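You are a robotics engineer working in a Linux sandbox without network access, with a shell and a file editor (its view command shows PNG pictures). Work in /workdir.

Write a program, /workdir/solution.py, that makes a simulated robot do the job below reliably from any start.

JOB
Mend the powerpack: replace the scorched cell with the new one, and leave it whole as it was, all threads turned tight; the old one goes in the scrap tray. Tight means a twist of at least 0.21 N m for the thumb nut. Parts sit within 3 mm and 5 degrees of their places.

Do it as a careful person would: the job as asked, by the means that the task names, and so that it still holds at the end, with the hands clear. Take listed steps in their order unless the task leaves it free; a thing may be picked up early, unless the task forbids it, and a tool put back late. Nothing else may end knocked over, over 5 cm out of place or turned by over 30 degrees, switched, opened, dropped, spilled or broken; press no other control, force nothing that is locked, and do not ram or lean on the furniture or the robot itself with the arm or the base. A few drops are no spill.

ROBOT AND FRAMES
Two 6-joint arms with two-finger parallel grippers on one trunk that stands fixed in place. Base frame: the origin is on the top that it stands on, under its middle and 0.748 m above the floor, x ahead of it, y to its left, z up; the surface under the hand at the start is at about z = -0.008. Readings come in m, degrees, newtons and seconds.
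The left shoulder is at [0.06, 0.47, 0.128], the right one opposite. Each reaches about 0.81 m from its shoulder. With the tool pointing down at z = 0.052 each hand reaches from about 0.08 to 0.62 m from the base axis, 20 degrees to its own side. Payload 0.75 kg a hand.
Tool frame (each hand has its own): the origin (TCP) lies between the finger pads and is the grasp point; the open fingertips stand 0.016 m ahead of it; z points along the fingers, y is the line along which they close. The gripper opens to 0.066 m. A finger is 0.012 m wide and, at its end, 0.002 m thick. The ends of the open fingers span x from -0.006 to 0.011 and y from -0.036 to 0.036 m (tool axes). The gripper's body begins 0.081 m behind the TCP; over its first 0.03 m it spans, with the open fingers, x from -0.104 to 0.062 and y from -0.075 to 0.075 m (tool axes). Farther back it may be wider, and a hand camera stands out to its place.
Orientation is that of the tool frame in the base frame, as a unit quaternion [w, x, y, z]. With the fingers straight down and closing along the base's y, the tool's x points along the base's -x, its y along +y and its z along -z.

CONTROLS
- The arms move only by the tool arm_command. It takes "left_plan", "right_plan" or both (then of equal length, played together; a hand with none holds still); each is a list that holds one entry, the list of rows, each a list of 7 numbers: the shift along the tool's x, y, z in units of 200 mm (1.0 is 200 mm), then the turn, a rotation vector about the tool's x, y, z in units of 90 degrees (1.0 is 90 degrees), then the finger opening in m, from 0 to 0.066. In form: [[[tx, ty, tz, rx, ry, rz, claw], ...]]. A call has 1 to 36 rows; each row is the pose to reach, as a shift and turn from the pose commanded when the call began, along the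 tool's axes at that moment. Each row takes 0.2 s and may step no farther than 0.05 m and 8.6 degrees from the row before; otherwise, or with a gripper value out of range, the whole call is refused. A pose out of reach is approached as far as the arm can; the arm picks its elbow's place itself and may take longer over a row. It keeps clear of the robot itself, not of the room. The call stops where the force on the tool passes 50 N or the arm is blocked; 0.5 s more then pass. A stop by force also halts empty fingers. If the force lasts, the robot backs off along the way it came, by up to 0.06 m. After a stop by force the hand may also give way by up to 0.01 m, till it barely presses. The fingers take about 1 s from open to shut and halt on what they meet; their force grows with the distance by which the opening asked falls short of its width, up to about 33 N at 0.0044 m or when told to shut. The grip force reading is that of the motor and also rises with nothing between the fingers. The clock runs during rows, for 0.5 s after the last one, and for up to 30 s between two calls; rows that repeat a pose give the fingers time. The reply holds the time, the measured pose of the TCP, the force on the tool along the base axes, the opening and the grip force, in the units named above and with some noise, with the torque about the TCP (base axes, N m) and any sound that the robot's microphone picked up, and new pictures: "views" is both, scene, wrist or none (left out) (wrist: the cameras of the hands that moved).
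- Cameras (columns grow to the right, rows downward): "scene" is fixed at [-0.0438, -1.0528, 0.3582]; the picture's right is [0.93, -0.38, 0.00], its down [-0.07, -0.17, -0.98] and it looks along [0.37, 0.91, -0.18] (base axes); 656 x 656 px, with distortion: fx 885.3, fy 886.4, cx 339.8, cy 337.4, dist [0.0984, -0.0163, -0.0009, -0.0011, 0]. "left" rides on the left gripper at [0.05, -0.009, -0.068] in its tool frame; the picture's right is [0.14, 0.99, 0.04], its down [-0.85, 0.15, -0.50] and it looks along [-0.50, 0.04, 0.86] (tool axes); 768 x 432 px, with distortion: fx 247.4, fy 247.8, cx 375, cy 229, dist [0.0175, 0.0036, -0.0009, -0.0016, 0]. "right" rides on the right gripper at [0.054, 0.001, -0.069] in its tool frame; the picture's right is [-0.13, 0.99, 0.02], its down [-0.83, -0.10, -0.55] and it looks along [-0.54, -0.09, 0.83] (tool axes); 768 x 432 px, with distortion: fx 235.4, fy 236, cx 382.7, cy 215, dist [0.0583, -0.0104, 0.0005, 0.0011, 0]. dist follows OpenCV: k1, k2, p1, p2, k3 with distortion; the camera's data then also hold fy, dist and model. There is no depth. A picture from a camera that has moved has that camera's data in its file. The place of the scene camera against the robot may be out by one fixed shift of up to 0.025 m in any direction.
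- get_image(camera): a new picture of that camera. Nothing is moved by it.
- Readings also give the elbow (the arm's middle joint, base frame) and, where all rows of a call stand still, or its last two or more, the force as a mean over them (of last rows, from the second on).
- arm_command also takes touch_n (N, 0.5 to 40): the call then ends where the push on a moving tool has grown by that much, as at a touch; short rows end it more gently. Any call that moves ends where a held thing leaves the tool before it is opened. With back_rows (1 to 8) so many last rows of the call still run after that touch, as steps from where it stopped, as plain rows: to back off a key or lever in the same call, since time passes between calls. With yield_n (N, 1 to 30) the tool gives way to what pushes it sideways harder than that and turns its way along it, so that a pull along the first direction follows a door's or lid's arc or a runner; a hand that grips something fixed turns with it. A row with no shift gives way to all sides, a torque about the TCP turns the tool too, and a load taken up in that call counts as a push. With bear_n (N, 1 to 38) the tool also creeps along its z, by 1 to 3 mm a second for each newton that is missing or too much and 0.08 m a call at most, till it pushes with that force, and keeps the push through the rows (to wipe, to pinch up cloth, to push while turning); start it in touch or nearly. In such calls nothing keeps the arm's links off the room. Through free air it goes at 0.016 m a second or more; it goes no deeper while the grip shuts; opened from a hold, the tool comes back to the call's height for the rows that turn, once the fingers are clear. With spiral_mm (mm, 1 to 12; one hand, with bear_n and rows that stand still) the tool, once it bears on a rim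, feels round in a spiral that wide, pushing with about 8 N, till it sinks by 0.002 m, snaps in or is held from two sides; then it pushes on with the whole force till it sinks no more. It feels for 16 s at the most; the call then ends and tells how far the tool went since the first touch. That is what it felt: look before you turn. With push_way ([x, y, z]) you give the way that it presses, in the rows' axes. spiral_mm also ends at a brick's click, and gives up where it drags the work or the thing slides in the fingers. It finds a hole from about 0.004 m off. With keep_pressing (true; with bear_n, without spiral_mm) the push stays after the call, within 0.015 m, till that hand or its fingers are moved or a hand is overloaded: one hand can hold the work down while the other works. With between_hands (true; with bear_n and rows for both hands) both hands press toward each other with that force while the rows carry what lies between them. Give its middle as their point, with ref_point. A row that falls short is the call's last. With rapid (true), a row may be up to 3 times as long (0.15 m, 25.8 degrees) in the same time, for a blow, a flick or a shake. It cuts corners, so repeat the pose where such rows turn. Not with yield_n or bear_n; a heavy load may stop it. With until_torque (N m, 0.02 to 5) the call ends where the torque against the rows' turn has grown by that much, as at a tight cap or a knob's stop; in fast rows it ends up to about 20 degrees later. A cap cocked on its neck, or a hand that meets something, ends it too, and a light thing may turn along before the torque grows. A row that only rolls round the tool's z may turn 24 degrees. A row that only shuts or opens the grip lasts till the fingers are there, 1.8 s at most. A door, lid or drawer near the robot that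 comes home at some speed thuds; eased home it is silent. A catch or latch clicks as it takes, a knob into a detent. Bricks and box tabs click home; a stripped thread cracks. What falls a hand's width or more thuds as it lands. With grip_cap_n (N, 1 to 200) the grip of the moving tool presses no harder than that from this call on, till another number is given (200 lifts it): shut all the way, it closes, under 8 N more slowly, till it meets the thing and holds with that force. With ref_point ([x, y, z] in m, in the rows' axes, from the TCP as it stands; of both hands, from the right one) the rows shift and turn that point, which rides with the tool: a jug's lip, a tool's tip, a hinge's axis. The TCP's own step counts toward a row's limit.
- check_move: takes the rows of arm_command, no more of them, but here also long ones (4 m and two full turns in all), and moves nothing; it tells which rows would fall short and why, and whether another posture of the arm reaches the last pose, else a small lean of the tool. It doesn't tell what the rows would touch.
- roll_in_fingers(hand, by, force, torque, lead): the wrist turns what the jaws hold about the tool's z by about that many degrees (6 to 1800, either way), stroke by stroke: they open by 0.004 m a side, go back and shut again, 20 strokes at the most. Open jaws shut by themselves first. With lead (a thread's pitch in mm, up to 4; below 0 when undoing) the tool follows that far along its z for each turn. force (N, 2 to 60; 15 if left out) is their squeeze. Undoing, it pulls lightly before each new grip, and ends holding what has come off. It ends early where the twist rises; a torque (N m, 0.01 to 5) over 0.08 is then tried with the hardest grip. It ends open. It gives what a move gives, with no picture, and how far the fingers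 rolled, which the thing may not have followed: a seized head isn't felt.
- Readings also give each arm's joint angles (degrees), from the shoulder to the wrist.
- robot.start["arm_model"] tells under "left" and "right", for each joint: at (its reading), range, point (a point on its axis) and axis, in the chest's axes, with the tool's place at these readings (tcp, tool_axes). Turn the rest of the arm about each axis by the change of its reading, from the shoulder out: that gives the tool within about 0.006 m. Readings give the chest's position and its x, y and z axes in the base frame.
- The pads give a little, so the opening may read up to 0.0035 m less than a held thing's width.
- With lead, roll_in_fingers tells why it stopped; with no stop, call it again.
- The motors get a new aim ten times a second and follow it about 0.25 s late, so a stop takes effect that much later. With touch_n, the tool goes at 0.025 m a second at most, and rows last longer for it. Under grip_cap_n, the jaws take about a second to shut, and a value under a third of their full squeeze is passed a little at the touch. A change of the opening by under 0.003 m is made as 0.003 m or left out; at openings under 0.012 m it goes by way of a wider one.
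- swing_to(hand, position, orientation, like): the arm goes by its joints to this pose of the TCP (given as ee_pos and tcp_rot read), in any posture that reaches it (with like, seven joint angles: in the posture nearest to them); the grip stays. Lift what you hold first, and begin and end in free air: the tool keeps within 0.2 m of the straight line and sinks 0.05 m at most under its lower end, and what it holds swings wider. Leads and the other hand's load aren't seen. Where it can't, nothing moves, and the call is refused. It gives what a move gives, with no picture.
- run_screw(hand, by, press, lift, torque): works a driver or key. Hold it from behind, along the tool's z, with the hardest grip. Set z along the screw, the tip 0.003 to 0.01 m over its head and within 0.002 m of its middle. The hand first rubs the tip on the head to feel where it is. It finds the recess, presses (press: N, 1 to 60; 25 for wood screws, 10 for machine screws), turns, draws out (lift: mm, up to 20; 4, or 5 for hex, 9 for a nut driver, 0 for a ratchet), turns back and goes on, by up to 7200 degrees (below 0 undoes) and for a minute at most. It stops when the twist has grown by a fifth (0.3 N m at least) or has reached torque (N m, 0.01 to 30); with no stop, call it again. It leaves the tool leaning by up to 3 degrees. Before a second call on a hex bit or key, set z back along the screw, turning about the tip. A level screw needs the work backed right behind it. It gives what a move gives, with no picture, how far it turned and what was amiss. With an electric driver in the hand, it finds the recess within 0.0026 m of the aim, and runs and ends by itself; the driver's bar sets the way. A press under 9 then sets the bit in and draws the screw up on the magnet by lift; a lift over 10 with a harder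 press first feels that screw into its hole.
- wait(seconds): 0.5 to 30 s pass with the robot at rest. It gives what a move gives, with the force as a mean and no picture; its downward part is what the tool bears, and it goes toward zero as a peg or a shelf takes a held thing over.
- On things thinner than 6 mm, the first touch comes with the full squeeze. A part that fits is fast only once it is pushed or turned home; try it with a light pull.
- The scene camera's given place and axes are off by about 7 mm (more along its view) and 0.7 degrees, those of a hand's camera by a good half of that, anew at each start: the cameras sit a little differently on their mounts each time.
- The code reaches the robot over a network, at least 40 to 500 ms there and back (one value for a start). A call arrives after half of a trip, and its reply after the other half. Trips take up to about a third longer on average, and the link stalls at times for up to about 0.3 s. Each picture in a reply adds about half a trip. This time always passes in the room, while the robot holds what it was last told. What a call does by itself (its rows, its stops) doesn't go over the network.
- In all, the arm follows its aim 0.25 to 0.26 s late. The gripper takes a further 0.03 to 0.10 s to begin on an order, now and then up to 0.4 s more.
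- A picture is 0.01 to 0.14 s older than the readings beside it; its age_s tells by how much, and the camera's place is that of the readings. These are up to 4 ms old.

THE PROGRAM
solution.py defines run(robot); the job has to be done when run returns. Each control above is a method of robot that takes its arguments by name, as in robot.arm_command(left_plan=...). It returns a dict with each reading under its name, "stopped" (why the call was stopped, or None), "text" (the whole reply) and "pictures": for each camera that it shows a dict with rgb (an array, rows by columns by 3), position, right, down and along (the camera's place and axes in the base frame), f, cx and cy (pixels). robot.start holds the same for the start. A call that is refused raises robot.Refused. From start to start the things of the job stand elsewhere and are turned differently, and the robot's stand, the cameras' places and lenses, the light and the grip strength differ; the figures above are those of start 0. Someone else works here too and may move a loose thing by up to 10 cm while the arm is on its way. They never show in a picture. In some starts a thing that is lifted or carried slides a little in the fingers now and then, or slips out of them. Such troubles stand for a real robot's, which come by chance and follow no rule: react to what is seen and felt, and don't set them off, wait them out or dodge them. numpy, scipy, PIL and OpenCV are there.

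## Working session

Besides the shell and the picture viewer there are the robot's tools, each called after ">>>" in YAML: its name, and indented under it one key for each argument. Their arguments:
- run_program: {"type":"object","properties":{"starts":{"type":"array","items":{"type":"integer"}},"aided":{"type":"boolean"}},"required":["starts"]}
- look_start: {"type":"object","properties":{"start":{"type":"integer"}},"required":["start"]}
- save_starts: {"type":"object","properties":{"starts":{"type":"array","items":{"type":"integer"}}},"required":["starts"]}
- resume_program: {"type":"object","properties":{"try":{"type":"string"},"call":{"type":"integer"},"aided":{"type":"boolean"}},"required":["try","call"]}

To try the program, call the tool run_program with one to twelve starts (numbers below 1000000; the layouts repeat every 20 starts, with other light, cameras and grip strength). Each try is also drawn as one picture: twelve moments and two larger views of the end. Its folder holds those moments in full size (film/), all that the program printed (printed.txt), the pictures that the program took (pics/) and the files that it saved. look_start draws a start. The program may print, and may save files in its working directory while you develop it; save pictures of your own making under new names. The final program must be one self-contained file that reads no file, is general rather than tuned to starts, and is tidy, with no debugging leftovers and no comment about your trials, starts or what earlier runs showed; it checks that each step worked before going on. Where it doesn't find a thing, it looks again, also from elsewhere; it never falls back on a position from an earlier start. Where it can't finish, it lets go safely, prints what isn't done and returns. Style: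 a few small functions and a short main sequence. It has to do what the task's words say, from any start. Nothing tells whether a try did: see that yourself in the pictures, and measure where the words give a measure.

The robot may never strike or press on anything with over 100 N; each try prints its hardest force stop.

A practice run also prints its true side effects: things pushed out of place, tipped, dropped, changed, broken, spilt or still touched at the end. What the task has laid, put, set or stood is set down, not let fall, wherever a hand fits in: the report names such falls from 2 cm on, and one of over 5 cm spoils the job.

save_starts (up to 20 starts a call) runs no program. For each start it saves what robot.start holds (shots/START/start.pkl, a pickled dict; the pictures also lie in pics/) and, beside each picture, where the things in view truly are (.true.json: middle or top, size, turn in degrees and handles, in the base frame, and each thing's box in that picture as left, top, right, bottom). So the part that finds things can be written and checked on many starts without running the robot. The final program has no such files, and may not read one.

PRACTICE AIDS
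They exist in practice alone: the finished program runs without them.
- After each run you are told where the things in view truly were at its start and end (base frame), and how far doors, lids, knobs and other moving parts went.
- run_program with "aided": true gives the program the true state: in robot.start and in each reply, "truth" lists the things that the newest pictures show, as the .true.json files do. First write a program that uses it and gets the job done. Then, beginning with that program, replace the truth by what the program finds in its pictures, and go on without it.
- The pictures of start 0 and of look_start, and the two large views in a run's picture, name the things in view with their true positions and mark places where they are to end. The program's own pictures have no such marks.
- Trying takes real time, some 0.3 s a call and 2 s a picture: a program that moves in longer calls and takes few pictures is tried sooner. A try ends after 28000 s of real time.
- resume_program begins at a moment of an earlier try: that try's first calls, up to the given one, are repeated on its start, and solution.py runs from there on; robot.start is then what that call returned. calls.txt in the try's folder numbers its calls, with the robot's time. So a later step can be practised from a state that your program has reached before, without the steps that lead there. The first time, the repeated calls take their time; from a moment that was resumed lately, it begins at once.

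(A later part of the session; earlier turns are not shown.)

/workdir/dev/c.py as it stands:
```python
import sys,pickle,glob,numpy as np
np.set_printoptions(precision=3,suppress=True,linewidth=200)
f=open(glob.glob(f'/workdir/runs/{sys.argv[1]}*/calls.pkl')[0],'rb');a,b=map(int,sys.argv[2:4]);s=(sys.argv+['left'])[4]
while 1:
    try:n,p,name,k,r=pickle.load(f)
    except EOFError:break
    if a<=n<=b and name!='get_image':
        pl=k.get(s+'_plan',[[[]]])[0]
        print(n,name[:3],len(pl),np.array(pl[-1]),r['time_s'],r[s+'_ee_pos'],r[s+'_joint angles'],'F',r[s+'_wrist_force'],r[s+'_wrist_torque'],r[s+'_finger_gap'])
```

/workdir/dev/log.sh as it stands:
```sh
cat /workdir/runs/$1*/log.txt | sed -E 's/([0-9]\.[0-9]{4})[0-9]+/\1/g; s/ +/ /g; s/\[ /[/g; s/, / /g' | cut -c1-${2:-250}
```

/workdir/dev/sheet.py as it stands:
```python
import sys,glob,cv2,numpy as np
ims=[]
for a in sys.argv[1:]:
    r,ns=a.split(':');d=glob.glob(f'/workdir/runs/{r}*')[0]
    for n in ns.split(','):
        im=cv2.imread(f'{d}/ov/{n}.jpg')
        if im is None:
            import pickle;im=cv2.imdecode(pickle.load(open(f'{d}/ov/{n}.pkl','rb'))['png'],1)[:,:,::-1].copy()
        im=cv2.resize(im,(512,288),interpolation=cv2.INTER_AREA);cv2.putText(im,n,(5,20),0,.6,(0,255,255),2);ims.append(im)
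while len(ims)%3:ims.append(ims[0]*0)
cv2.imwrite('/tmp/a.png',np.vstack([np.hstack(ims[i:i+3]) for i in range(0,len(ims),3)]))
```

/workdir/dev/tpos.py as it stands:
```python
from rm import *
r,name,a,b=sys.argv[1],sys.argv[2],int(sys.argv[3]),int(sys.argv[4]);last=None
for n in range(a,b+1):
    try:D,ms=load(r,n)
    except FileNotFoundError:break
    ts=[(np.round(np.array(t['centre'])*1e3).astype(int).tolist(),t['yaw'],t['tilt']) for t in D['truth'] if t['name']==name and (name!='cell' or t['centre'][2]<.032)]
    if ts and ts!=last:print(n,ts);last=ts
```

>>> run_program:
  starts: [141,142,143,145,148,151,154,155]
  aided: true

```text
start 141: the program ran to its end; ended at 1896 s after 700 calls; force stops 0; side effects: none; picture: runs/064_start141/film.png
truly, at the start (base frame, m): powerpack base middle [0.177, 0.019, 0.059], turned -90.0 degrees; cell middle [0.354, -0.132, 0.026], turned -136.0 degrees; pack hood middle [0.177, 0.019, 0.053], turned -90.0 degrees; carrying handle middle [0.177, 0.019, 0.122], turned -90.0 degrees; thumb nut middle [0.176, 0.11, 0.123], turned -88.0 degrees; thumb nut middle [0.177, -0.072, 0.122], turned 115.0 degrees; pack scrap top [0.336, 0.028, -0.004], turned -36.0 degrees; scrap tray middle [0.336, 0.028, 0.006], turned -36.0 degrees; leaflet middle [0.562, 0.119, 0.135], turned -80.0 degrees; mug middle [0.096, -0.243, 0.04], turned 159.0 degrees
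truly, at the end (base frame, m): powerpack base middle [0.176, 0.018, 0.059], turned -90.0 degrees; pack hood middle [0.176, 0.019, 0.053], turned -90.0 degrees; carrying handle middle [0.176, 0.018, 0.122], turned -90.0 degrees; thumb nut middle [0.175, 0.109, 0.122], turned 150.0 degrees; thumb nut middle [0.177, -0.073, 0.122], turned 0.0 degrees; scorched cell middle [0.339, 0.026, 0.029], turned -56.0 degrees; pack scrap top [0.336, 0.028, -0.004], turned -36.0 degrees; mug middle [0.096, -0.243, 0.04], turned 159.0 degrees

start 142: the program ran to its end; ended at 1904 s after 661 calls; force stops 0; side effects: none; picture: runs/064_start142/film.png
truly, at the start (base frame, m): powerpack base middle [0.257, 0.17, 0.059], turned -61.0 degrees; cell middle [0.174, 0.049, 0.026], turned -28.0 degrees; pack hood middle [0.257, 0.17, 0.054], turned -61.0 degrees; carrying handle middle [0.257, 0.17, 0.121], turned -61.0 degrees; thumb nut middle [0.214, 0.249, 0.122], turned 93.0 degrees; thumb nut middle [0.301, 0.092, 0.121], turned -61.0 degrees; pack scrap top [0.386, -0.036, -0.003], turned -27.0 degrees
truly, at the end (base frame, m): powerpack base middle [0.253, 0.175, 0.059], turned -62.0 degrees; pack hood middle [0.253, 0.174, 0.054], turned -62.0 degrees; carrying handle middle [0.253, 0.174, 0.121], turned -62.0 degrees; thumb nut middle [0.211, 0.254, 0.121], turned 29.0 degrees; thumb nut middle [0.295, 0.096, 0.121], turned -110.0 degrees; scorched cell middle [0.387, -0.035, 0.03], turned 109.0 degrees; pack scrap top [0.386, -0.036, -0.003], turned -27.0 degrees; mug middle [0.039, -0.244, 0.041], turned -134.0 degrees

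start 143: the program ran to its end; ended at 1838 s after 657 calls; force stops 0; side effects: none; picture: runs/064_start143/film.png
truly, at the start (base frame, m): powerpack base middle [0.294, 0.137, 0.058], turned -103.0 degrees; cell middle [0.22, -0.336, 0.024], turned 164.0 degrees; pack hood middle [0.294, 0.137, 0.052], turned -103.0 degrees; carrying handle middle [0.294, 0.137, 0.121], turned -103.0 degrees; thumb nut middle [0.314, 0.226, 0.121], turned -103.0 degrees; thumb nut middle [0.273, 0.048, 0.121], turned -126.0 degrees; pack scrap top [0.322, -0.155, -0.006], turned 146.0 degrees; scrap tray middle [0.322, -0.155, 0.005], turned 146.0 degrees; leaflet middle [0.521, 0.004, 0.123], turned -84.0 degrees
truly, at the end (base frame, m): powerpack base middle [0.29, 0.139, 0.058], turned -103.0 degrees; pack hood middle [0.291, 0.14, 0.052], turned -103.0 degrees; carrying handle middle [0.29, 0.139, 0.121], turned -103.0 degrees; thumb nut middle [0.31, 0.228, 0.121], turned 49.0 degrees; thumb nut middle [0.27, 0.05, 0.121], turned 29.0 degrees; scorched cell middle [0.324, -0.15, 0.028], turned -69.0 degrees; pack scrap top [0.322, -0.155, -0.006], turned 146.0 degrees; scrap tray middle [0.322, -0.155, 0.005], turned 146.0 degrees

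start 145: the program ran to its end; ended at 1855 s after 725 calls; force stops 0; side effects: none; picture: runs/064_start145/film.png
truly, at the start (base frame, m): powerpack base middle [0.187, 0.163, 0.063], turned -20.0 degrees; cell middle [0.219, -0.055, 0.03], turned 176.0 degrees; pack hood middle [0.187, 0.163, 0.058], turned -20.0 degrees; carrying handle middle [0.187, 0.163, 0.127], turned -20.0 degrees; thumb nut middle [0.102, 0.195, 0.126], turned -20.0 degrees; thumb nut middle [0.273, 0.131, 0.128], turned -80.0 degrees; pack scrap top [0.33, -0.115, 0.0], turned 12.0 degrees; leaflet middle [0.529, 0.058, 0.136], turned -82.0 degrees
truly, at the end (base frame, m): powerpack base middle [0.19, 0.16, 0.063], turned -21.0 degrees; pack hood middle [0.19, 0.16, 0.058], turned -21.0 degrees; carrying handle middle [0.191, 0.16, 0.127], turned -21.0 degrees; thumb nut middle [0.105, 0.193, 0.126], turned -108.0 degrees; thumb nut middle [0.275, 0.128, 0.126], turned -175.0 degrees; scorched cell middle [0.331, -0.113, 0.034], turned -103.0 degrees; pack scrap top [0.33, -0.114, 0.0], turned 12.0 degrees

start 148: the program ran to its end; ended at 1677 s after 629 calls; force stops 0; side effects: none; picture: runs/064_start148/film.png
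truly, at the start (base frame, m): powerpack base middle [0.308, 0.099, 0.063], turned -65.0 degrees; cell middle [0.202, -0.23, 0.028], turned 117.0 degrees; pack hood middle [0.308, 0.099, 0.057], turned -65.0 degrees; carrying handle middle [0.308, 0.099, 0.128], turned -65.0 degrees; thumb nut middle [0.269, 0.184, 0.128], turned -139.0 degrees; thumb nut middle [0.348, 0.013, 0.129], turned -85.0 degrees; pack scrap top [0.141, 0.039, -0.003], turned 92.0 degrees; leaflet middle [0.506, 0.027, 0.118], turned -92.0 degrees; scrap tray middle [0.141, 0.039, 0.008], turned 92.0 degrees
truly, at the end (base frame, m): powerpack base middle [0.306, 0.098, 0.063], turned -65.0 degrees; pack hood middle [0.305, 0.098, 0.057], turned -66.0 degrees; carrying handle middle [0.306, 0.098, 0.128], turned -66.0 degrees; thumb nut middle [0.266, 0.184, 0.128], turned -84.0 degrees; thumb nut middle [0.345, 0.013, 0.128], turned -7.0 degrees; scorched cell middle [0.141, 0.06, 0.032], turned 92.0 degrees; pack scrap top [0.141, 0.039, -0.003], turned 92.0 degrees

start 151: the program ran to its end; ended at 2302 s after 791 calls; force stops 0; side effects: none; picture: runs/064_start151/film.png
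truly, at the start (base frame, m): powerpack base middle [0.173, 0.128, 0.054], turned -126.0 degrees; cell middle [0.236, -0.13, 0.023], turned 9.0 degrees; pack hood middle [0.173, 0.128, 0.049], turned -126.0 degrees; carrying handle middle [0.173, 0.128, 0.112], turned -126.0 degrees; thumb nut middle [0.223, 0.195, 0.113], turned 4.0 degrees; thumb nut middle [0.124, 0.061, 0.111], turned -126.0 degrees; pack scrap top [0.299, -0.233, -0.004], turned -91.0 degrees; scrap tray middle [0.299, -0.233, 0.007], turned -91.0 degrees; leaflet middle [0.484, 0.096, 0.116], turned -101.0 degrees
truly, at the end (base frame, m): powerpack base middle [0.17, 0.129, 0.054], turned -128.0 degrees; pack hood middle [0.17, 0.13, 0.049], turned -128.0 degrees; carrying handle middle [0.17, 0.129, 0.112], turned -128.0 degrees; thumb nut middle [0.222, 0.195, 0.111], turned 39.0 degrees; thumb nut middle [0.119, 0.063, 0.111], turned -74.0 degrees; scorched cell middle [0.301, -0.227, 0.027], turned 84.0 degrees; pack scrap top [0.299, -0.233, -0.004], turned -91.0 degrees; scrap tray middle [0.299, -0.233, 0.007], turned -91.0 degrees
put on handle: the handle has moved

start 154: the program ran to its end; ended at 1710 s after 686 calls; force stops 0; side effects: none; picture: runs/064_start154/film.png
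truly, at the start (base frame, m): powerpack base middle [0.397, 0.13, 0.06], turned -124.0 degrees; cell middle [0.109, 0.007, 0.028], turned -130.0 degrees; pack hood middle [0.397, 0.13, 0.055], turned -124.0 degrees; carrying handle middle [0.397, 0.13, 0.121], turned -124.0 degrees; thumb nut middle [0.446, 0.202, 0.121], turned 27.0 degrees; thumb nut middle [0.349, 0.057, 0.121], turned -124.0 degrees; pack scrap top [0.427, -0.186, 0.0], turned -88.0 degrees; scrap tray middle [0.427, -0.186, 0.01], turned -88.0 degrees; mug middle [0.041, -0.177, 0.044], turned -148.0 degrees; leaflet middle [0.616, -0.078, 0.125], turned -85.0 degrees
truly, at the end (base frame, m): powerpack base middle [0.396, 0.13, 0.06], turned -123.0 degrees; pack hood middle [0.397, 0.131, 0.055], turned -123.0 degrees; carrying handle middle [0.396, 0.13, 0.121], turned -123.0 degrees; thumb nut middle [0.444, 0.203, 0.12], turned 75.0 degrees; thumb nut middle [0.348, 0.057, 0.12], turned -80.0 degrees; scorched cell middle [0.428, -0.182, 0.032], turned -132.0 degrees; pack scrap top [0.427, -0.186, 0.0], turned -88.0 degrees; scrap tray middle [0.427, -0.186, 0.01], turned -88.0 degrees
put on nut: the nut has left the fingers

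start 155: the program ran to its end; ended at 1623 s after 497 calls; force stops 0; side effects: pack board is still touched; picture: runs/064_start155/film.png
truly, at the start (base frame, m): powerpack base middle [0.297, 0.04, 0.059], turned -110.0 degrees; cell middle [0.099, -0.273, 0.028], turned -74.0 degrees; pack hood middle [0.297, 0.04, 0.053], turned -110.0 degrees; carrying handle middle [0.297, 0.04, 0.117], turned -110.0 degrees; thumb nut middle [0.325, 0.12, 0.119], turned -79.0 degrees; thumb nut middle [0.268, -0.04, 0.118], turned 139.0 degrees; pack scrap top [0.156, 0.11, 0.0], turned -100.0 degrees; scrap tray middle [0.156, 0.11, 0.01], turned -100.0 degrees; leaflet middle [0.53, 0.097, 0.134], turned -89.0 degrees
truly, at the end (base frame, m): powerpack base middle [0.281, 0.08, 0.059], turned -96.0 degrees; cell middle [0.288, 0.139, 0.037], turned -97.0 degrees; cell middle [0.285, 0.116, 0.037], turned -96.0 degrees; cell middle [0.282, 0.092, 0.037], turned -96.0 degrees; cell middle [0.279, 0.068, 0.037], turned 96.0 degrees; cell middle [0.277, 0.044, 0.037], turned -96.0 degrees; cell middle [0.274, 0.02, 0.037], turned -96.0 degrees; contact bar middle [0.28, 0.08, 0.072], turned -96.0 degrees; spacer pad middle [0.28, 0.08, 0.081], turned -96.0 degrees; charging board middle [0.073, 0.287, 0.003], turned 31.0 degrees; pack hood middle [0.3, 0.361, 0.044], turned 0.0 degrees; carrying handle middle [0.399, 0.431, 0.013], turned 0.0 degrees; thumb nut middle [0.361, 0.49, 0.005], turned 61.0 degrees; thumb nut middle [0.42, 0.49, 0.005], turned -42.0 degrees; scorched cell middle [0.161, 0.109, 0.031], turned -80.0 degrees; pack scrap top [0.156, 0.11, 0.0], turned -100.0 degrees
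put on board: the fingers missed the board
put on board: the fingers missed the board
put on board: the fingers missed the board
put on board: the fingers missed the board
put on board: the fingers missed the board
put on board: the fingers missed the board
dev abort
```

```bash
cd /workdir; python dev/sum.py 064; cat dev/lg.sh; sh dev/lg.sh 064_start155 13 14 190 | head -150
```

```text
## 064_start141
[77 p32] 2 take_off nut t240 tq 0.08
[114 p36] 3 take_off nut t380 tq 0.17
[247 p60] 9 scrap_old_cell t796 LOW{'pack': 0.54, 'old cell': 0.54} x2.7..3.2 z5.0..5.6 p0.1..0.5
[275 p69] 10 fit_new_cell t868 LOW{'pack': 0.54, 'cell': 0.44}
[319 p79] 11 put_on bar t996 LOW{'pack': 0.5}
[428 p107] 15 put_on handle t1270 x2.7..2.9 z8.3..13.1 p-0.6..-0.2
[458 p114] 16 put_on nut t1349 tq 0.14 0.21 0.32 0.41 free-1107 max0.1
[571 p122] 17 put_on nut t1594 tq 0.1 0.11 0.38 0.47 free-1114 max0.09
[683 p130] 18 put_pack_back t1843 LOW{'pack': 0.6}
[700 p133]  END t1896 cpu315
## 064_start142
[66 p30] 2 take_off nut t218 tq 0.05
[103 p34] 3 take_off nut t370 tq 0.08
[279 p71] 10 fit_new_cell t930 x3.6..4.1 z5.0..5.3 p-0.5..-0.1
[360 p91] 13 put_on board t1152 pecks3 wig0
[447 p114] 16 put_on nut t1382 tq 0.04 0.07 0.2 0.41 free-1052 max0.13
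[553 p122] 17 put_on nut t1635 tq 0.05 0.07 0.22 0.41 free-1053 max0.11
[661 p131]  END t1904 cpu282
## 064_start143
[67 p30] 2 take_off nut t207 LOW{'nut': 0.39} tq 0.02
[105 p34] 3 take_off nut t349 LOW{'nut': 0.51} tq 0.05
[145 p38] 4 take_off handle t497 LOW{'handle': 0.52}
[237 p58] 9 scrap_old_cell t769 LOW{'old cell': 0.43} x2.6..2.7 z5.3..12.1 p-23.6..0.2
[281 p71] 10 fit_new_cell t888 x2.7..4.0 z5.2..7.1 p-24.1..0.4
[466 p116] 16 put_on nut t1389 tq 0.04 0.09 0.25 0.46 free-816 max0.11
[556 p124] 17 put_on nut t1593 tq 0.02 0.07 0.23 0.44 free-817 max0.08
[657 p133]  END t1838 cpu291
## 064_start145
[67 p30] 2 take_off nut t198 tq 0.05
[112 p34] 3 take_off nut t354 tq 0.09
[240 p58] 9 scrap_old_cell t737 LOW{'pack': 0.52} x-0.7..2.7 z6.7..8.4 p-23.7..-0.0
[294 p71] 10 fit_new_cell t888 LOW{'pack': 0.58}
[322 p77] 11 put_on bar t959 LOW{'pack': 0.58}
[350 p84] 12 put_on pad t1026 pecks2 wig0
[388 p92] 13 put_on board t1111 pecks4 wig0
[485 p116] 16 put_on nut t1331 tq 0.09 0.12 0.26 0.48 free-1072 max0.12
[606 p124] 17 put_on nut t1588 tq 0.02 0.09 0.21 0.45 free-1072 max0.12
[725 p133]  END t1855 cpu287
## 064_start148
[81 p32] 2 take_off nut t231 tq 0.05 x-0.1..0.0 z11.5..11.8 p0.8..0.8
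[121 p36] 3 take_off nut t374 tq 0.06
[457 p114] 16 put_on nut t1276 tq 0.06 0.18 0.36 0.46 free-548 max0.13
[535 p122] 17 put_on nut t1450 tq 0.07 0.13 0.37 0.53 free-556 max0.1
[629 p133]  END t1677 cpu307
## 064_start151
[66 p30] 2 take_off nut t212 LOW{'nut': 0.48} tq 0.06
[105 p34] 3 take_off nut t365 tq 0.04
[249 p58] 9 scrap_old_cell t836 LOW{'old cell': 0.53}
[302 p71] 10 fit_new_cell t996 LOW{'cell': 0.43} x2.8..3.6 z5.4..6.3 p-23.3..-0.0
[380 p88] 12 put_on pad t1255 pecks10 wig0
[483 p111] 14 put_on hood t1516 pecks6 wig0
[537 p123] 15 put_on handle t1653 [551 p127] the handle has moved seek1
[584 p137] 16 put_on nut t1802 tq 0.06 0.03 0.28 0.38 free-946 max0.08
[685 p145] 17 put_on nut t2040 tq 0.06 0.04 0.25 0.41 free-948 max0.1
[791 p154]  END t2302 cpu314
## 064_start154
[66 p30] 2 take_off nut t189 tq 0.11
[106 p34] 3 take_off nut t325 tq 0.12
[145 p38] 4 take_off handle t459 x3.6..3.7 z5.0..5.1 p0.1..0.1
[226 p58] 9 scrap_old_cell t678 LOW{'old cell': 0.5} x0.1..4.1 z3.7..7.6 p-24.3..0.3
[278 p71] 10 fit_new_cell t806 x2.6..2.7 z5.4..5.6 p-0.2..0.3
[331 p84] 12 put_on pad t936 pecks3 wig0
[360 p93] 13 put_on board t996 pecks2 wig0
[389 p101] 14 put_on hood t1062 pecks3 wig0
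[452 p117] 16 put_on nut t1206 tq 0.11 0.22 0.34 0.38 free-580 max0.12
[533 p125] 17 put_on nut t1380 tq 0.08 0.13 0.33 0.38 free-1215 max0.14 [583 p133] the nut has left the fingers
[686 p138]  END t1710 cpu285
## 064_start155
[81 p32] 2 take_off nut t257 LOW{'nut': 0.0} tq 0.1
[118 p36] 3 take_off nut t401 LOW{'nut': 0.36} tq 0.13
[207 p52] 7 take_off pad t706 x2.0..2.0 z4.8..4.8 p0.7..0.7
[243 p60] 9 scrap_old_cell t824 LOW{'old cell': 0.51}
[272 p69] 10 fit_new_cell t900 LOW{'cell': 0.54}
[363 p93] 13 put_on board t1146 [386 p100] the fingers missed the board [408 p106] the fingers missed the board [431 p112] the fingers missed the board [453 p118] the fingers missed the board [474 p124] the fingers missed the board [497 p130] the fingers missed the board seek6
[497 p130]  END t1622 cpu372
# lg.sh RUN [from step] [to step]
sh /workdir/dev/log.sh $1 ${4:-140} | awk -v a=${2:-1} -v b=${3:-99} '/=== STEP/{s=$5} s>=a&&s<=b' | grep -v "> l[oia]\|> set_down\|> grasp\|> enter"
[363 p93] === STEP 13 put_on board t1146 cpu249
[366 p94] match pack 0.95 c1.00 d [0. 0. 0. 0. 0. -0.] err[-2.1 -0.4 2.6] tilt0 
[368 p95] match board 0.77 c0.76 d [-0. -0. 0. 0. 0. 0.] err[-2.2 -1.8 1.3] tilt0 
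[368 p95] > seek board t1161
[376 p98] match board 0.79 c0.67 d [0. 0. 0. 0. 0. -0.] err[-2. -1.4 0.7] tilt0 mytilt0
[376 p98] match board 0.79 c0.67 d [-0. 0. -0. -0. 0. 0.] err[-2. -1.4 0.7] tilt0 mytilt0
[378 p99] match board 0.85 c0.78 d [-0.5 -0.4 -0.3 0. 0.5 -0. ] err[-2.1 -2. 1.5] tilt0 
[380 p100] match board 0.82 c0.70 d [-0. -0. 0. 0. 0. -0.] err[-3.1 -2.1 1.2] tilt0 
[382 p100] settle [-0.1 -0.4 0. -0.1 0.2 0.1]
[385 p100] dip [-0.2 -0.5 -0.3 -0.1 0.1 -0.2] lag-0.12
[386 p100] set_claw gap 0.0372
[386 p100] TROUBLE in grasp the fingers missed the board
[386 p100] SAID put on board: the fingers missed the board
[391 p101] match pack 0.94 c1.00 d [-0. -0. 0. 0. -0. 0.] err[-2. -0.1 2.6] tilt0 
[391 p101] > seek board t1244
[398 p104] match board 0.76 c0.66 d [-0. 0. -0. 0. 0. 0.] err[-2.1 -1.7 0.9] tilt0 mytilt0
[398 p104] match board 0.76 c0.66 d [-0. 0. -0. -0. -0. -0.] err[-2.1 -1.7 0.9] tilt0 mytilt0
[400 p105] match board 0.85 c0.71 d [-0.4 -0.2 -0.1 0. 0.5 -0. ] err[-2.4 -2. 1.6] tilt0 
[402 p106] match board 0.82 c0.70 d [-0. -0. 0. -0. 0. 0.] err[-3.2 -2.2 1.4] tilt0 
[404 p106] settle [0.1 0.3 0. 0.2 -0.1 0. ]
[407 p106] dip [0.5 -0.1 -0.9 0.2 -0. 0.3] lag-0.22
[408 p106] set_claw gap 0.0372
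[408 p106] TROUBLE in grasp the fingers missed the board
[408 p106] SAID put on board: the fingers missed the board
[413 p107] match pack 0.94 c1.00 d [-0. 0. -0. -0. -0. 0.] err[-1.8 -0.3 2.5] tilt0 
[413 p107] > seek board t1320
[420 p110] match board 0.81 c0.67 d [0. 0. -0. 0.1 0. 0. ] err[-2. -1.5 0.6] tilt0 mytilt0
[420 p110] match board 0.81 c0.67 d [-0. -0. 0. -0. 0. -0.] err[-2. -1.5 0.6] tilt0 mytilt1
[422 p111] match board 0.85 c0.71 d [-0.7 -0.4 -0.3 0. 0.5 0.1] err[-2.4 -2.1 1.4] tilt0 
[424 p112] match board 0.81 c0.70 d [-0. 0. 0. -0. 0. 0.] err[-3.3 -2.1 1.5] tilt0 
[427 p112] settle [-0. -0.3 0. 0.2 -0.1 0. ]
[430 p112] dip [0.3 0.2 -1. 0.4 0.1 0.1] lag-0.29
[431 p112] set_claw gap 0.0372
[431 p112] TROUBLE in grasp the fingers missed the board
[431 p112] SAID put on board: the fingers missed the board
[436 p113] match pack 0.94 c1.00 d [0. 0. 0. 0. -0. 0.] err[-2. -0. 2.6] tilt0 
[436 p113] > seek board t1401
[443 p116] match board 0.78 c0.67 d [-0. 0. -0. 0. 0. 0.] err[-2.3 -1.1 0.8] tilt0 mytilt0
[443 p116] match board 0.78 c0.67 d [-0. 0. -0. 0. -0. 0.] err[-2.3 -1.1 0.8] tilt0 mytilt0
[445 p117] match board 0.85 c0.73 d [-0.3 -0.3 -0.1 -0. 0.5 0. ] err[-2.4 -1.5 1.6] tilt0 
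[447 p118] match board 0.82 c0.70 d [-0. -0. 0. -0. 0. 0.] err[-3.2 -1.6 1.2] tilt0 
[450 p118] settle [-0.2 0.1 0. 0.4 0.2 -0.1]
[452 p118] dip [0.2 0.1 -0.8 0.5 0.1 0.2] lag-0.22
[453 p118] set_claw gap 0.0372
[453 p118] TROUBLE in grasp the fingers missed the board
[453 p118] SAID put on board: the fingers missed the board
[458 p119] match pack 0.94 c1.00 d [-0. -0. 0. -0. 0. 0.] err[-2.1 -0.1 2.8] tilt0 
[458 p119] > seek board t1479
[465 p122] match board 0.76 c0.65 d [0. 0. -0. 0. 0. -0.] err[-1.5 -0.9 1. ] tilt0 mytilt0
[465 p122] match board 0.76 c0.65 d [-0. 0. -0. 0. 0. 0.] err[-1.5 -0.9 1. ] tilt0 mytilt0
[467 p123] match board 0.85 c0.74 d [-0.5 -0.4 -0.1 0. 0.5 -0. ] err[-1.7 -1.4 1.6] tilt0 
[469 p124] match board 0.83 c0.74 d [-0. -0. 0. -0. 0. 0.] err[-2.5 -1.5 1.3] tilt0 
[471 p124] settle [-0.2 0.2 0. 0.5 0.2 0.2]
[473 p124] dip [0.2 -0.2 0. 0.5 0.3 0. ] lag0.00
[474 p124] set_claw gap 0.0372
[474 p124] TROUBLE in grasp the fingers missed the board
[474 p124] SAID put on board: the fingers missed the board
[478 p125] match pack 0.94 c1.00 d [-0. 0. -0. 0. -0. -0.] err[-1.9 -0.2 2.4] tilt0 
[478 p125] > seek board t1554
[485 p128] match board 0.77 c0.66 d [0. 0. -0. 0. 0. 0.] err[-1.5 -1.7 0.8] tilt0 mytilt0
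[485 p128] match board 0.77 c0.66 d [-0. -0. 0. -0. 0. -0.] err[-1.5 -1.7 0.8] tilt0 mytilt0
[487 p129] match board 0.86 c0.77 d [-0.5 -0.2 -0.2 0. 0.5 -0.1] err[-1.8 -2.1 1.5] tilt0 
[489 p130] match board 0.82 c0.71 d [-0. -0. 0. -0. 0. 0.] err[-2.7 -2.2 1.4] tilt0 
[492 p130] settle [0.3 0.1 0. 0.3 0.1 -0.1]
[496 p130] dip [0.3 -0.2 -0.2 0.3 0.3 0.1] lag0.01
[497 p130] set_claw gap 0.0372
[497 p130] TROUBLE in grasp the fingers missed the board
[497 p130] SAID put on board: the fingers missed the board
[497 p130] END t1622 cpu372
```

```bash
cd /workdir; sh dev/lg.sh 064_start155 6 6 190; sh dev/log.sh 064_start155 200 | awk '/=== STEP/{s=$5} s==13' | head -24; cd dev; python c.py 064_start155 378 388; python tpos.py 064_start155 "board" 44 102 | uniq -f1; python sheet.py 064_start155:95,99,100,106
```

```text
[192 p48] === STEP 6 take_off board t656 cpu182
[192 p48] spot [60. 220. -1.5 0. 0. 30. ]
[194 p49] match pack 0.86 c0.80 d [-0. 0. 0. 0. 0. -0.] err[0.2 0.1 1.7] tilt0 
[196 p50] match board 0.87 c0.76 d [1.1 -1.3 0.1 -0.2 -0.1 -0.2] err[-0.9 -1.1 1.8] tilt0 
[197 p50] settle [0.4 -0. -0. -0.1 -0. 0.2]
[199 p50] dip [-0.6 -0.4 0.3 -0.2 0.1 0.1] lag-0.20
[200 p50] set_claw gap 0.0201
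[201 p50] slide [0.6 -0.6 -0.3 0.1 0.1 -0.1] lag-2.49
[202 p51] match board 0.78 c0.38 d [-0.2 0.3 -0.1 -0.3 -0.2 0.2] err[-0.6 -1.5 1.7] tilt0 
[202 p51] check_load x-16.2 z8.7 pitch0.2
[204 p52] match board 0.76 c0.54 d [-0.1 0.3 -0. -0.3 0.2 0.2] err[-2.5 -1.4 2.2] tilt9 
[204 p52] check_load x-16.1 z8.7 pitch0.0
[206 p52] dip [0.5 -0.2 0.2 -0.1 0.1 0.3] lag1.62
[363 p93] === STEP 13 put_on board t1146 cpu249
[363 p93] > locate left pack t1146
[366 p94] match pack 0.95 c1.00 d [0. 0. 0. 0. 0. -0.] err[-2.1 -0.4 2.6] tilt0 
[366 p94] > locate left board t1151
[368 p95] match board 0.77 c0.76 d [-0. -0. 0. 0. 0. 0.] err[-2.2 -1.8 1.3] tilt0 
[368 p95] > seek board t1161
[376 p98] match board 0.79 c0.67 d [0. 0. 0. 0. 0. -0.] err[-2. -1.4 0.7] tilt0 mytilt0
[376 p98] match board 0.79 c0.67 d [-0. 0. -0. -0. 0. 0.] err[-2. -1.4 0.7] tilt0 mytilt0
[378 p99] match board 0.85 c0.78 d [-0.5 -0.4 -0.3 0. 0.5 -0. ] err[-2.1 -2. 1.5] tilt0 
[378 p99] > grasp left board [-19.9 0. 19.1 -0. ] t1207
[380 p100] match board 0.82 c0.70 d [-0. -0. 0. 0. 0. -0.] err[-3.1 -2.1 1.2] tilt0 
[382 p100] settle [-0.1 -0.4 0. -0.1 0.2 0.1]
[385 p100] dip [-0.2 -0.5 -0.3 -0.1 0.1 -0.2] lag-0.12
[386 p100] set_claw gap 0.0372
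[386 p100] TROUBLE in grasp the fingers missed the board
[386 p100] SAID put on board: the fingers missed the board
[387 p100] > locate left pack t1233
[391 p101] match pack 0.94 c1.00 d [-0. -0. 0. 0. -0. 0.] err[-2. -0.1 2.6] tilt0 
[391 p101] > locate left board t1244
[391 p101] > seek board t1244
[398 p104] match board 0.76 c0.66 d [-0. 0. -0. 0. 0. 0.] err[-2.1 -1.7 0.9] tilt0 mytilt0
[398 p104] match board 0.76 c0.66 d [-0. 0. -0. -0. -0. -0.] err[-2.1 -1.7 0.9] tilt0 mytilt0
[400 p105] match board 0.85 c0.71 d [-0.4 -0.2 -0.1 0. 0.5 -0. ] err[-2.4 -2. 1.6] tilt0 
[400 p105] > grasp left board [-19.9 0. 19.1 -0. ] t1284
379 arm 11 [-0.082  0.144  0.218  0.102 -0.153 -0.017  0.043] 1211.4 [0.0473, 0.2533, 0.0631] [108.1, -14.0, 0.0, 140.6, -18.7, 59.5, 148.3] F [-4.5, -8.9, -0.6] [0.26, -0.06, 0.08] 0.0429
381 arm 4 [-0.002  0.029  0.058 -0.026 -0.03   0.01   0.043] 1215.4 [0.0479, 0.256, 0.0561] [108.3, -12.0, 0.0, 140.7, -18.8, 59.6, 148.5] F [0.3, -0.2, 2.2] [-0.24, 0.24, 0.0] 0.0429
382 arm 10 [ 0.009 -0.017 -0.017  0.005  0.009 -0.003  0.043] 1218.3 [0.0478, 0.2562, 0.056] [108.3, -12.0, 0.0, 140.7, -18.7, 59.7, 148.6] F [1.3, 3.9, -2.0] [-0.25, 0.13, -0.08] 0.0429
383 arm 32 [-0.012  0.089  0.205 -0.082 -0.094  0.036  0.043] 1225.6 [0.0535, 0.2731, 0.0166] [108.3, -0.7, 0.0, 140.7, -18.8, 59.6, 148.6] F [1.6, 5.2, 1.8] [-0.03, 0.08, 0.03] 0.0429
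384 arm 3 [ 0.     0.001  0.002 -0.001 -0.001  0.     0.043] 1227.1 [0.0535, 0.2731, 0.0166] [108.3, -0.7, 0.0, 140.7, -18.8, 59.6, 148.6] F [3.3, 5.6, 2.3] [-0.01, 0.08, 0.03] 0.0429
385 arm 3 [ 0.     0.001  0.002 -0.001 -0.001  0.     0.043] 1228.7 [0.0534, 0.2737, 0.016] [108.3, -0.4, 0.0, 140.7, -18.8, 59.6, 148.6] F [2.1, 6.4, 0.9] [-0.19, 0.1, -0.09] 0.0429
386 arm 3 [ 0.004 -0.002 -0.005  0.003  0.004 -0.001  0.   ] 1230.9 [0.0532, 0.2737, 0.0159] [108.4, -0.4, 0.0, 140.7, -18.8, 59.6, 148.7] F [3.2, 6.4, -0.5] [-0.2, 0.15, -0.14] 0.0372
387 arm 3 [ 0.001  0.001  0.    -0.001 -0.    -0.001  0.047] 1232.6 [0.0532, 0.2737, 0.0159] [108.4, -0.4, 0.0, 140.7, -18.8, 59.6, 148.7] F [2.8, 6.9, -0.6] [-0.21, 0.11, -0.12] 0.0471
388 arm 36 [-0.967 -1.282 -0.62   0.301  0.123  1.374  0.047] 1240.7 [0.2827, 0.1061, 0.2034] [58.6, 12.7, 0.0, 78.2, -0.1, 88.4, -39.3] F [-6.7, 10.1, -4.0] [0.29, 0.1, -0.01] 0.0471
```

```bash
cd /workdir; sh dev/lg.sh 064_start154 17 17 170 | cut -c1-150 | head -90; sh dev/lg.sh 064_start155 2 3 170 | cut -c1-150 | grep -v stroke
```

```text
[533 p125] === STEP 17 put_on nut t1380 cpu252
[536 p126] match pack 0.69 c0.58 d [-0.3 -0. 0.1 -0. 0.1 0. ] err[12.9 14.2 2.1] tilt0 
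[538 p127] match nut 0.82 c1.00 d [-0. -0. 0. -0. -0. -0.] err[3.2 13.5 3.4] tilt0 
[540 p128] match nut 0.81 c1.00 d [-0. -0. -0. -0. 0. 0.] err[3.4 13.6 2.3] tilt0 
[547 p128] settle [-0.5 -0.1 -0. 0.1 -0.1 -0.1]
[549 p128] dip [-0.2 -0.3 0.4 0.2 -0.2 -0.1] lag0.18
[550 p128] set_claw gap 0.0256
[552 p129] match nut 0.81 c0.62 d [0. 0. -0.4 -0.2 0.5 0.1] err[3.9 14.1 3.1] tilt6 
[552 p129] check_load x-0.2 z8.8 pitch-0.4
[554 p130] match nut 0.75 c1.00 d [-0.1 -0. -1.9 -0. 2.2 0. ] err[15.6 11.3 5.2] tilt2 
[554 p130] check_load x-0.1 z10.7 pitch-2.6
[554 p130] match stud 0.72 c0.00 d [0.4 0.3 0. 0. -0. 0. ] 
[555 p130] settle [0.2 0.5 -0. -0. -0. -0.1]
[556 p130] dip [0.1 -0.9 -6.1 0.4 0.1 -0.1] lag0.40
[557 p131] match nut 0.73 c1.00 d [-0.1 -0. 0.1 -0.1 0.7 0. ] err[15.2 10.5 4.8] tilt0 
[557 p131] check_load x0.0 z10.6 pitch-3.3
[558 p131] stroke -315 tq 0.09 free 1121 [360.8 70.5 140.9 153.7] gap 0.0258 lag[0.2 -0.5]
[562 p132] match pack 0.70 c0.66 d [0. 0. -0. 0. 0. 0.] err[12.7 14.1 1.9] tilt0 
[565 p133] match nut 0.79 c1.00 d [-0.1 -1.2 6.6 0.1 -0.1 17.2] err[15.2 11. 5. ] tilt0 
[568 p133] settle [0.1 -0.5 -0. 0.4 -0.4 0.1]
[570 p133] dip [-0.5 -1.1 -1.9 0.5 -0.4 0. ] lag-0.19
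[571 p133] set_claw gap 0.0256
[572 p133] stroke -1121 tq 0.05 free 807 [360.1 71.6 133.8 154.2] gap 0.0256 lag[-1.4 -0.5]
[574 p133] stroke -807 tq 0.08 free 492 [360. 71.6 133.6 154.1] gap 0.0256 lag[-1.6 -0.3]
[576 p133] stroke -492 tq 0.03 free 177 [359. 71.1 134.6 154. ] gap 0.0256 lag[-1.1 -0.3]
[578 p133] stroke -177 tq 0.07 free 0 [360.2 72.8 138.7 -67.7] gap 0.0229 lag[0.5 -0.9]
[579 p133] stroke -18 tq 0.12 free -18 [360.8 73.3 138.4 -85.7] gap 0.0229 lag[0.3 -0.8]
[580 p133] stroke -18 tq 0.04 free -36 [362.5 74.9 137.8 -104. ] gap 0.0231 lag[0.3 -0.3]
[581 p133] stroke -18 tq 0.01 free -54 [364.7 76.3 137. -121.8] gap 0.0229 lag[0.3 -0.4]
[582 p133] stroke -18 tq 0.02 free -72 [365.3 75.5 136.5 -139.8] gap 0.0225 lag[0.3 -0.4]
[583 p133] stroke -18 tq 0.0 free -90 [364.1 74.5 135.9 -157.7] gap 0.0221 lag[0.3 -0.6]
[583 p133] TROUBLE in stroke the nut has left the fingers
[583 p133] SAID put on nut: the nut has left the fingers
[587 p134] match pack 0.70 c0.57 d [-0.7 0. 0.8 0. -0.3 0. ] err[11.9 12.2 0.8] tilt0 
[590 p135] match nut 0.75 c1.00 d [-0.4 -0.6 4.8 0.1 -0.1 -4.9] err[15.1 10.8 5.2] tilt0 
[595 p135] settle [-0.1 -0.2 -0. 0.1 -0.3 -0.1]
[598 p135] dip [-1.3 0. -2.7 0.5 0. -0.2] lag-0.09
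[599 p135] set_claw gap 0.0256
[600 p135] stroke -18 tq 0.05 free -108 [349. 74.6 132.8 66.5] gap 0.0256 lag[-1.4 -0.4]
[601 p135] stroke -18 tq 0.09 free -126 [349. 74.4 132.5 48.6] gap 0.0256 lag[-1.4 -0.6]
[602 p135] stroke -18 tq 0.02 free -144 [349.2 74.3 132.6 30.4] gap 0.0256 lag[-1.6 -0.4]
[603 p135] stroke -18 tq 0.05 free -162 [349.1 74.2 132.6 12.5] gap 0.0256 lag[-1.6 -0.5]
[604 p135] stroke -18 tq 0.11 free -180 [348.9 74. 132.6 -5.3] gap 0.0256 lag[-1.6 -0.7]
[605 p135] stroke -18 tq 0.11 free -198 [348.7 74. 132.6 -23.4] gap 0.0256 lag[-1.6 -0.6]
[606 p135] stroke -18 tq 0.07 free -216 [348.5 73.9 132.6 -41.4] gap 0.0256 lag[-1.6 -0.6]
[607 p135] stroke -18 tq 0.05 free -234 [348.4 73.8 132.5 -59.8] gap 0.0256 lag[-1.5 -0.3]
[608 p135] stroke -18 tq 0.03 free -252 [348.4 73.7 132.8 -77.6] gap 0.0256 lag[-1.5 -0.4]
[609 p135] stroke -18 tq 0.07 free -270 [348.3 73.7 132.6 -95.3] gap 0.0256 lag[-1.5 -0.8]
[610 p135] stroke -18 tq 0.08 free -288 [348.3 73.6 132.7 -113.5] gap 0.0256 lag[-1.5 -0.5]
[611 p135] stroke -18 tq 0.03 free -306 [348.1 73.7 132.5 -131.5] gap 0.0256 lag[-1.5 -0.4]
[612 p135] stroke -18 tq 0.09 free -324 [348.2 73.8 132.5 -149.5] gap 0.0256 lag[-1.6 -0.5]
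[613 p135] stroke -18 tq 0.05 free -342 [348.2 73.8 132.5 -167.6] gap 0.0256 lag[-1.6 -0.4]
[614 p135] stroke -18 tq 0.04 free -360 [348.3 73.9 132.5 174.3] gap 0.0256 lag[-1.6 -0.3]
[615 p135] stroke -18 tq 0.02 free -378 [348.5 74. 132.5 156.4] gap 0.0256 lag[-1.6 -0.4]
[617 p135] stroke -18 tq 0.03 free -396 [347.6 73.1 132.7 93.2] gap 0.0256 lag[-1.5 -0.2]
[618 p135] stroke -18 tq 0.08 free -414 [347.4 72.9 132.7 75.3] gap 0.0256 lag[-1.5 -0.5]
[619 p135] stroke -18 tq 0.06 free -432 [347.1 72.8 132.7 57.4] gap 0.0256 lag[-1.5 -0.6]
[620 p135] stroke -18 tq 0.08 free -450 [347. 72.9 132.8 39.4] gap 0.0256 lag[-1.5 -0.6]
[621 p135] stroke -18 tq 0.11 free -468 [347.2 73.1 132.8 21.3] gap 0.0256 lag[-1.4 -0.4]
[622 p135] stroke -18 tq 0.08 free -486 [347.4 73.3 132.9 3.4] gap 0.0256 lag[-1.4 -0.5]
[623 p135] stroke -18 tq 0.04 free -504 [347.9 73.9 132.9 -14.6] gap 0.0256 lag[-1.3 -0.3]
[624 p135] stroke -18 tq 0.14 free -522 [348.2 74.2 132.9 -32.5] gap 0.0256 lag[-1.3 -0.5]
[625 p135] stroke -18 tq 0.12 free -540 [348.4 74.3 132.7 -50.4] gap 0.0256 lag[-1.4 -0.6]
[626 p135] stroke -18 tq 0.07 free -558 [349. 74.4 132.6 -68.6] gap 0.0256 lag[-1.5 -0.4]
[627 p135] stroke -18 tq 0.01 free -576 [349. 74.5 132.4 -86.4] gap 0.0256 lag[-1.5 -0.6]
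[628 p135] stroke -18 tq 0.05 free -594 [349.2 74.9 132.3 -104.5] gap 0.0256 lag[-1.7 -0.4]
[629 p135] stroke -18 tq 0.07 free -612 [349.6 74.6 132.1 -122.6] gap 0.0256 lag[-1.8 -0.4]
[630 p135] stroke -18 tq 0.07 free -630 [349.7 74.5 132.1 -140.5] gap 0.0256 lag[-1.9 -0.4]
[631 p135] stroke -18 tq 0.01 free -648 [349.5 74.2 131.9 -158.7] gap 0.0256 lag[-1.9 -0.3]
[632 p135] stroke -18 tq 0.05 free -666 [349.4 74. 131.9 -176.5] gap 0.0256 lag[-2.1 -0.5]
[633 p135] stroke -18 tq 0.05 free -684 [349.1 73.8 132.2 165.6] gap 0.0256 lag[-2.1 -0.6]
[634 p135] stroke -18 tq 0.05 free -696 [348.7 73.8 132.3 153.5] gap 0.0256 lag[-1.8 -0.5]
[636 p135] stroke -18 tq 0.0 free -714 [346.3 72.3 132.8 90.3] gap 0.0256 lag[-1.4 -0.6]
[637 p135] stroke -18 tq 0.05 free -732 [346.2 72.1 133.1 72.4] gap 0.0256 lag[-1.3 -0.7]
[638 p135] stroke -18 tq 0.09 free -750 [346. 72.2 133.2 54.1] gap 0.0256 lag[-1.2 -0.5]
[639 p135] stroke -18 tq 0.08 free -768 [345.8 72.5 133.2 36.2] gap 0.0256 lag[-1.1 -0.5]
[640 p135] stroke -18 tq 0.11 free -786 [346.2 72.9 133.3 18.4] gap 0.0256 lag[-1. -0.6]
[641 p135] stroke -18 tq 0.09 free -804 [346.5 73.3 133.5 0.5] gap 0.0256 lag[-1. -0.7]
[642 p135] stroke -18 tq 0.06 free -822 [346.9 73.4 133.4 -17.6] gap 0.0256 lag[-0.9 -0.5]
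[643 p135] stroke -18 tq 0.07 free -840 [348. 74.2 133.6 -35.6] gap 0.0256 lag[-1. -0.4]
[644 p135] stroke -18 tq 0.12 free -858 [348.3 74.8 133.6 -53.3] gap 0.0256 lag[-0.8 -0.6]
[645 p135] stroke -18 tq 0.09 free -876 [348.5 75.1 133.2 -71.6] gap 0.0256 lag[-0.9 -0.3]
[646 p135] stroke -18 tq 0.05 free -894 [349.2 75.1 133. -89.4] gap 0.0256 lag[-1.1 -0.5]
[647 p135] stroke -18 tq 0.06 free -912 [349.6 75.3 133. -107.6] gap 0.0256 lag[-1.2 -0.3]
[648 p135] stroke -18 tq 0.04 free -930 [349.5 75.2 133. -125.6] gap 0.0256 lag[-1.2 -0.3]
[649 p135] stroke -18 tq 0.04 free -948 [349.4 75.2 133. -143.5] gap 0.0256 lag[-1.3 -0.4]
[650 p135] stroke -18 tq 0.05 free -966 [349.4 74.8 132.9 -161.6] gap 0.0256 lag[-1.3 -0.3]
[651 p135] stroke -18 tq 0.05 free -984 [349. 74.2 132.8 -179.3] gap 0.0256 lag[-1.3 -0.6]
[652 p135] stroke -18 tq 0.04 free -1002 [348.5 73.8 132.8 162.7] gap 0.0256 lag[-1.4 -0.7]
[653 p135] stroke -18 tq 0.11 free -1011 [348.3 73.8 132.8 153.5] gap 0.0256 lag[-1.4 -0.5]
[81 p32] === STEP 2 take_off nut t257 cpu159
[81 p32] spot [420. 490. -1.5 0. 0. 0. ]
[83 p33] match pack 0.71 c0.64 d [0.3 -0. -0.1 -0. -0.1 -0. ] err[-1. -1.8 1.1] tilt0 
[85 p34] match nut 0.81 c1.00 d [0.7 -0.3 3.1 0.1 -0.1 25.7] err[-0.8 -1.3 3.8] tilt0 
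[86 p34] settle [-0.4 -0. -0. 0. -0. -0.1]
[88 p34] dip [-0.7 0.6 -0.4 -0.1 -0.1 -0. ] lag-0.07
[89 p34] set_claw gap 0.0249
[111 p34] slide [0.3 0.3 -0. -0.1 -0.1 -0. ] lag-1.59
[112 p35] match nut 0.00 c1.00 d [0. 0. 0. -0. 0. -0.] err[-1.6 0.1 2.4] tilt0 
[112 p35] check_load x-0.1 z6.9 pitch0.6
[115 p36] match nut 0.00 c1.00 d [0. 0. 0. -0. -0. -0.] err[0. -0. 2.8] tilt6 
[115 p36] check_load x-0.1 z6.9 pitch0.6
[117 p36] dip [-0.3 -0.4 -0.9 0. 0.1 -0.2] lag1.20
[118 p36] === STEP 3 take_off nut t401 cpu165
[118 p36] spot [360. 490. -1.5 0. 0. 0. ]
[122 p37] match pack 0.72 c0.61 d [-0. -0. 0. -0. 0. 0.] err[-1.1 0. 1.3] tilt0 
[124 p38] match nut 0.81 c1.00 d [-0.1 0.4 3.1 0. -0. 19. ] err[-0.3 -1.6 3.2] tilt0 
[125 p38] settle [0.1 0.3 0. 0.4 0. 0.1]
[127 p38] dip [0. -0.3 -1. 0.4 0.1 0.1] lag-0.14
[128 p38] set_claw gap 0.0249
[150 p38] slide [0.2 -1.2 0.4 -0. -0.1 -0. ] lag-2.09
[151 p39] match nut 0.36 c1.00 d [-1.1 0.1 -0.1 0. -0. -0.1] err[-0.6 -2.1 2.7] tilt0 
[151 p39] check_load x1.1 z6.1 pitch0.1
[153 p40] match nut 0.42 c1.00 d [0.4 0.2 -0.7 0.1 0.3 -0.1] err[-0.4 -0.1 3.7] tilt8 
[153 p40] check_load x0.7 z6.8 pitch-0.2
[155 p40] dip [0.5 -0.1 -0.8 -0. 0.1 0.1] lag1.32
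```

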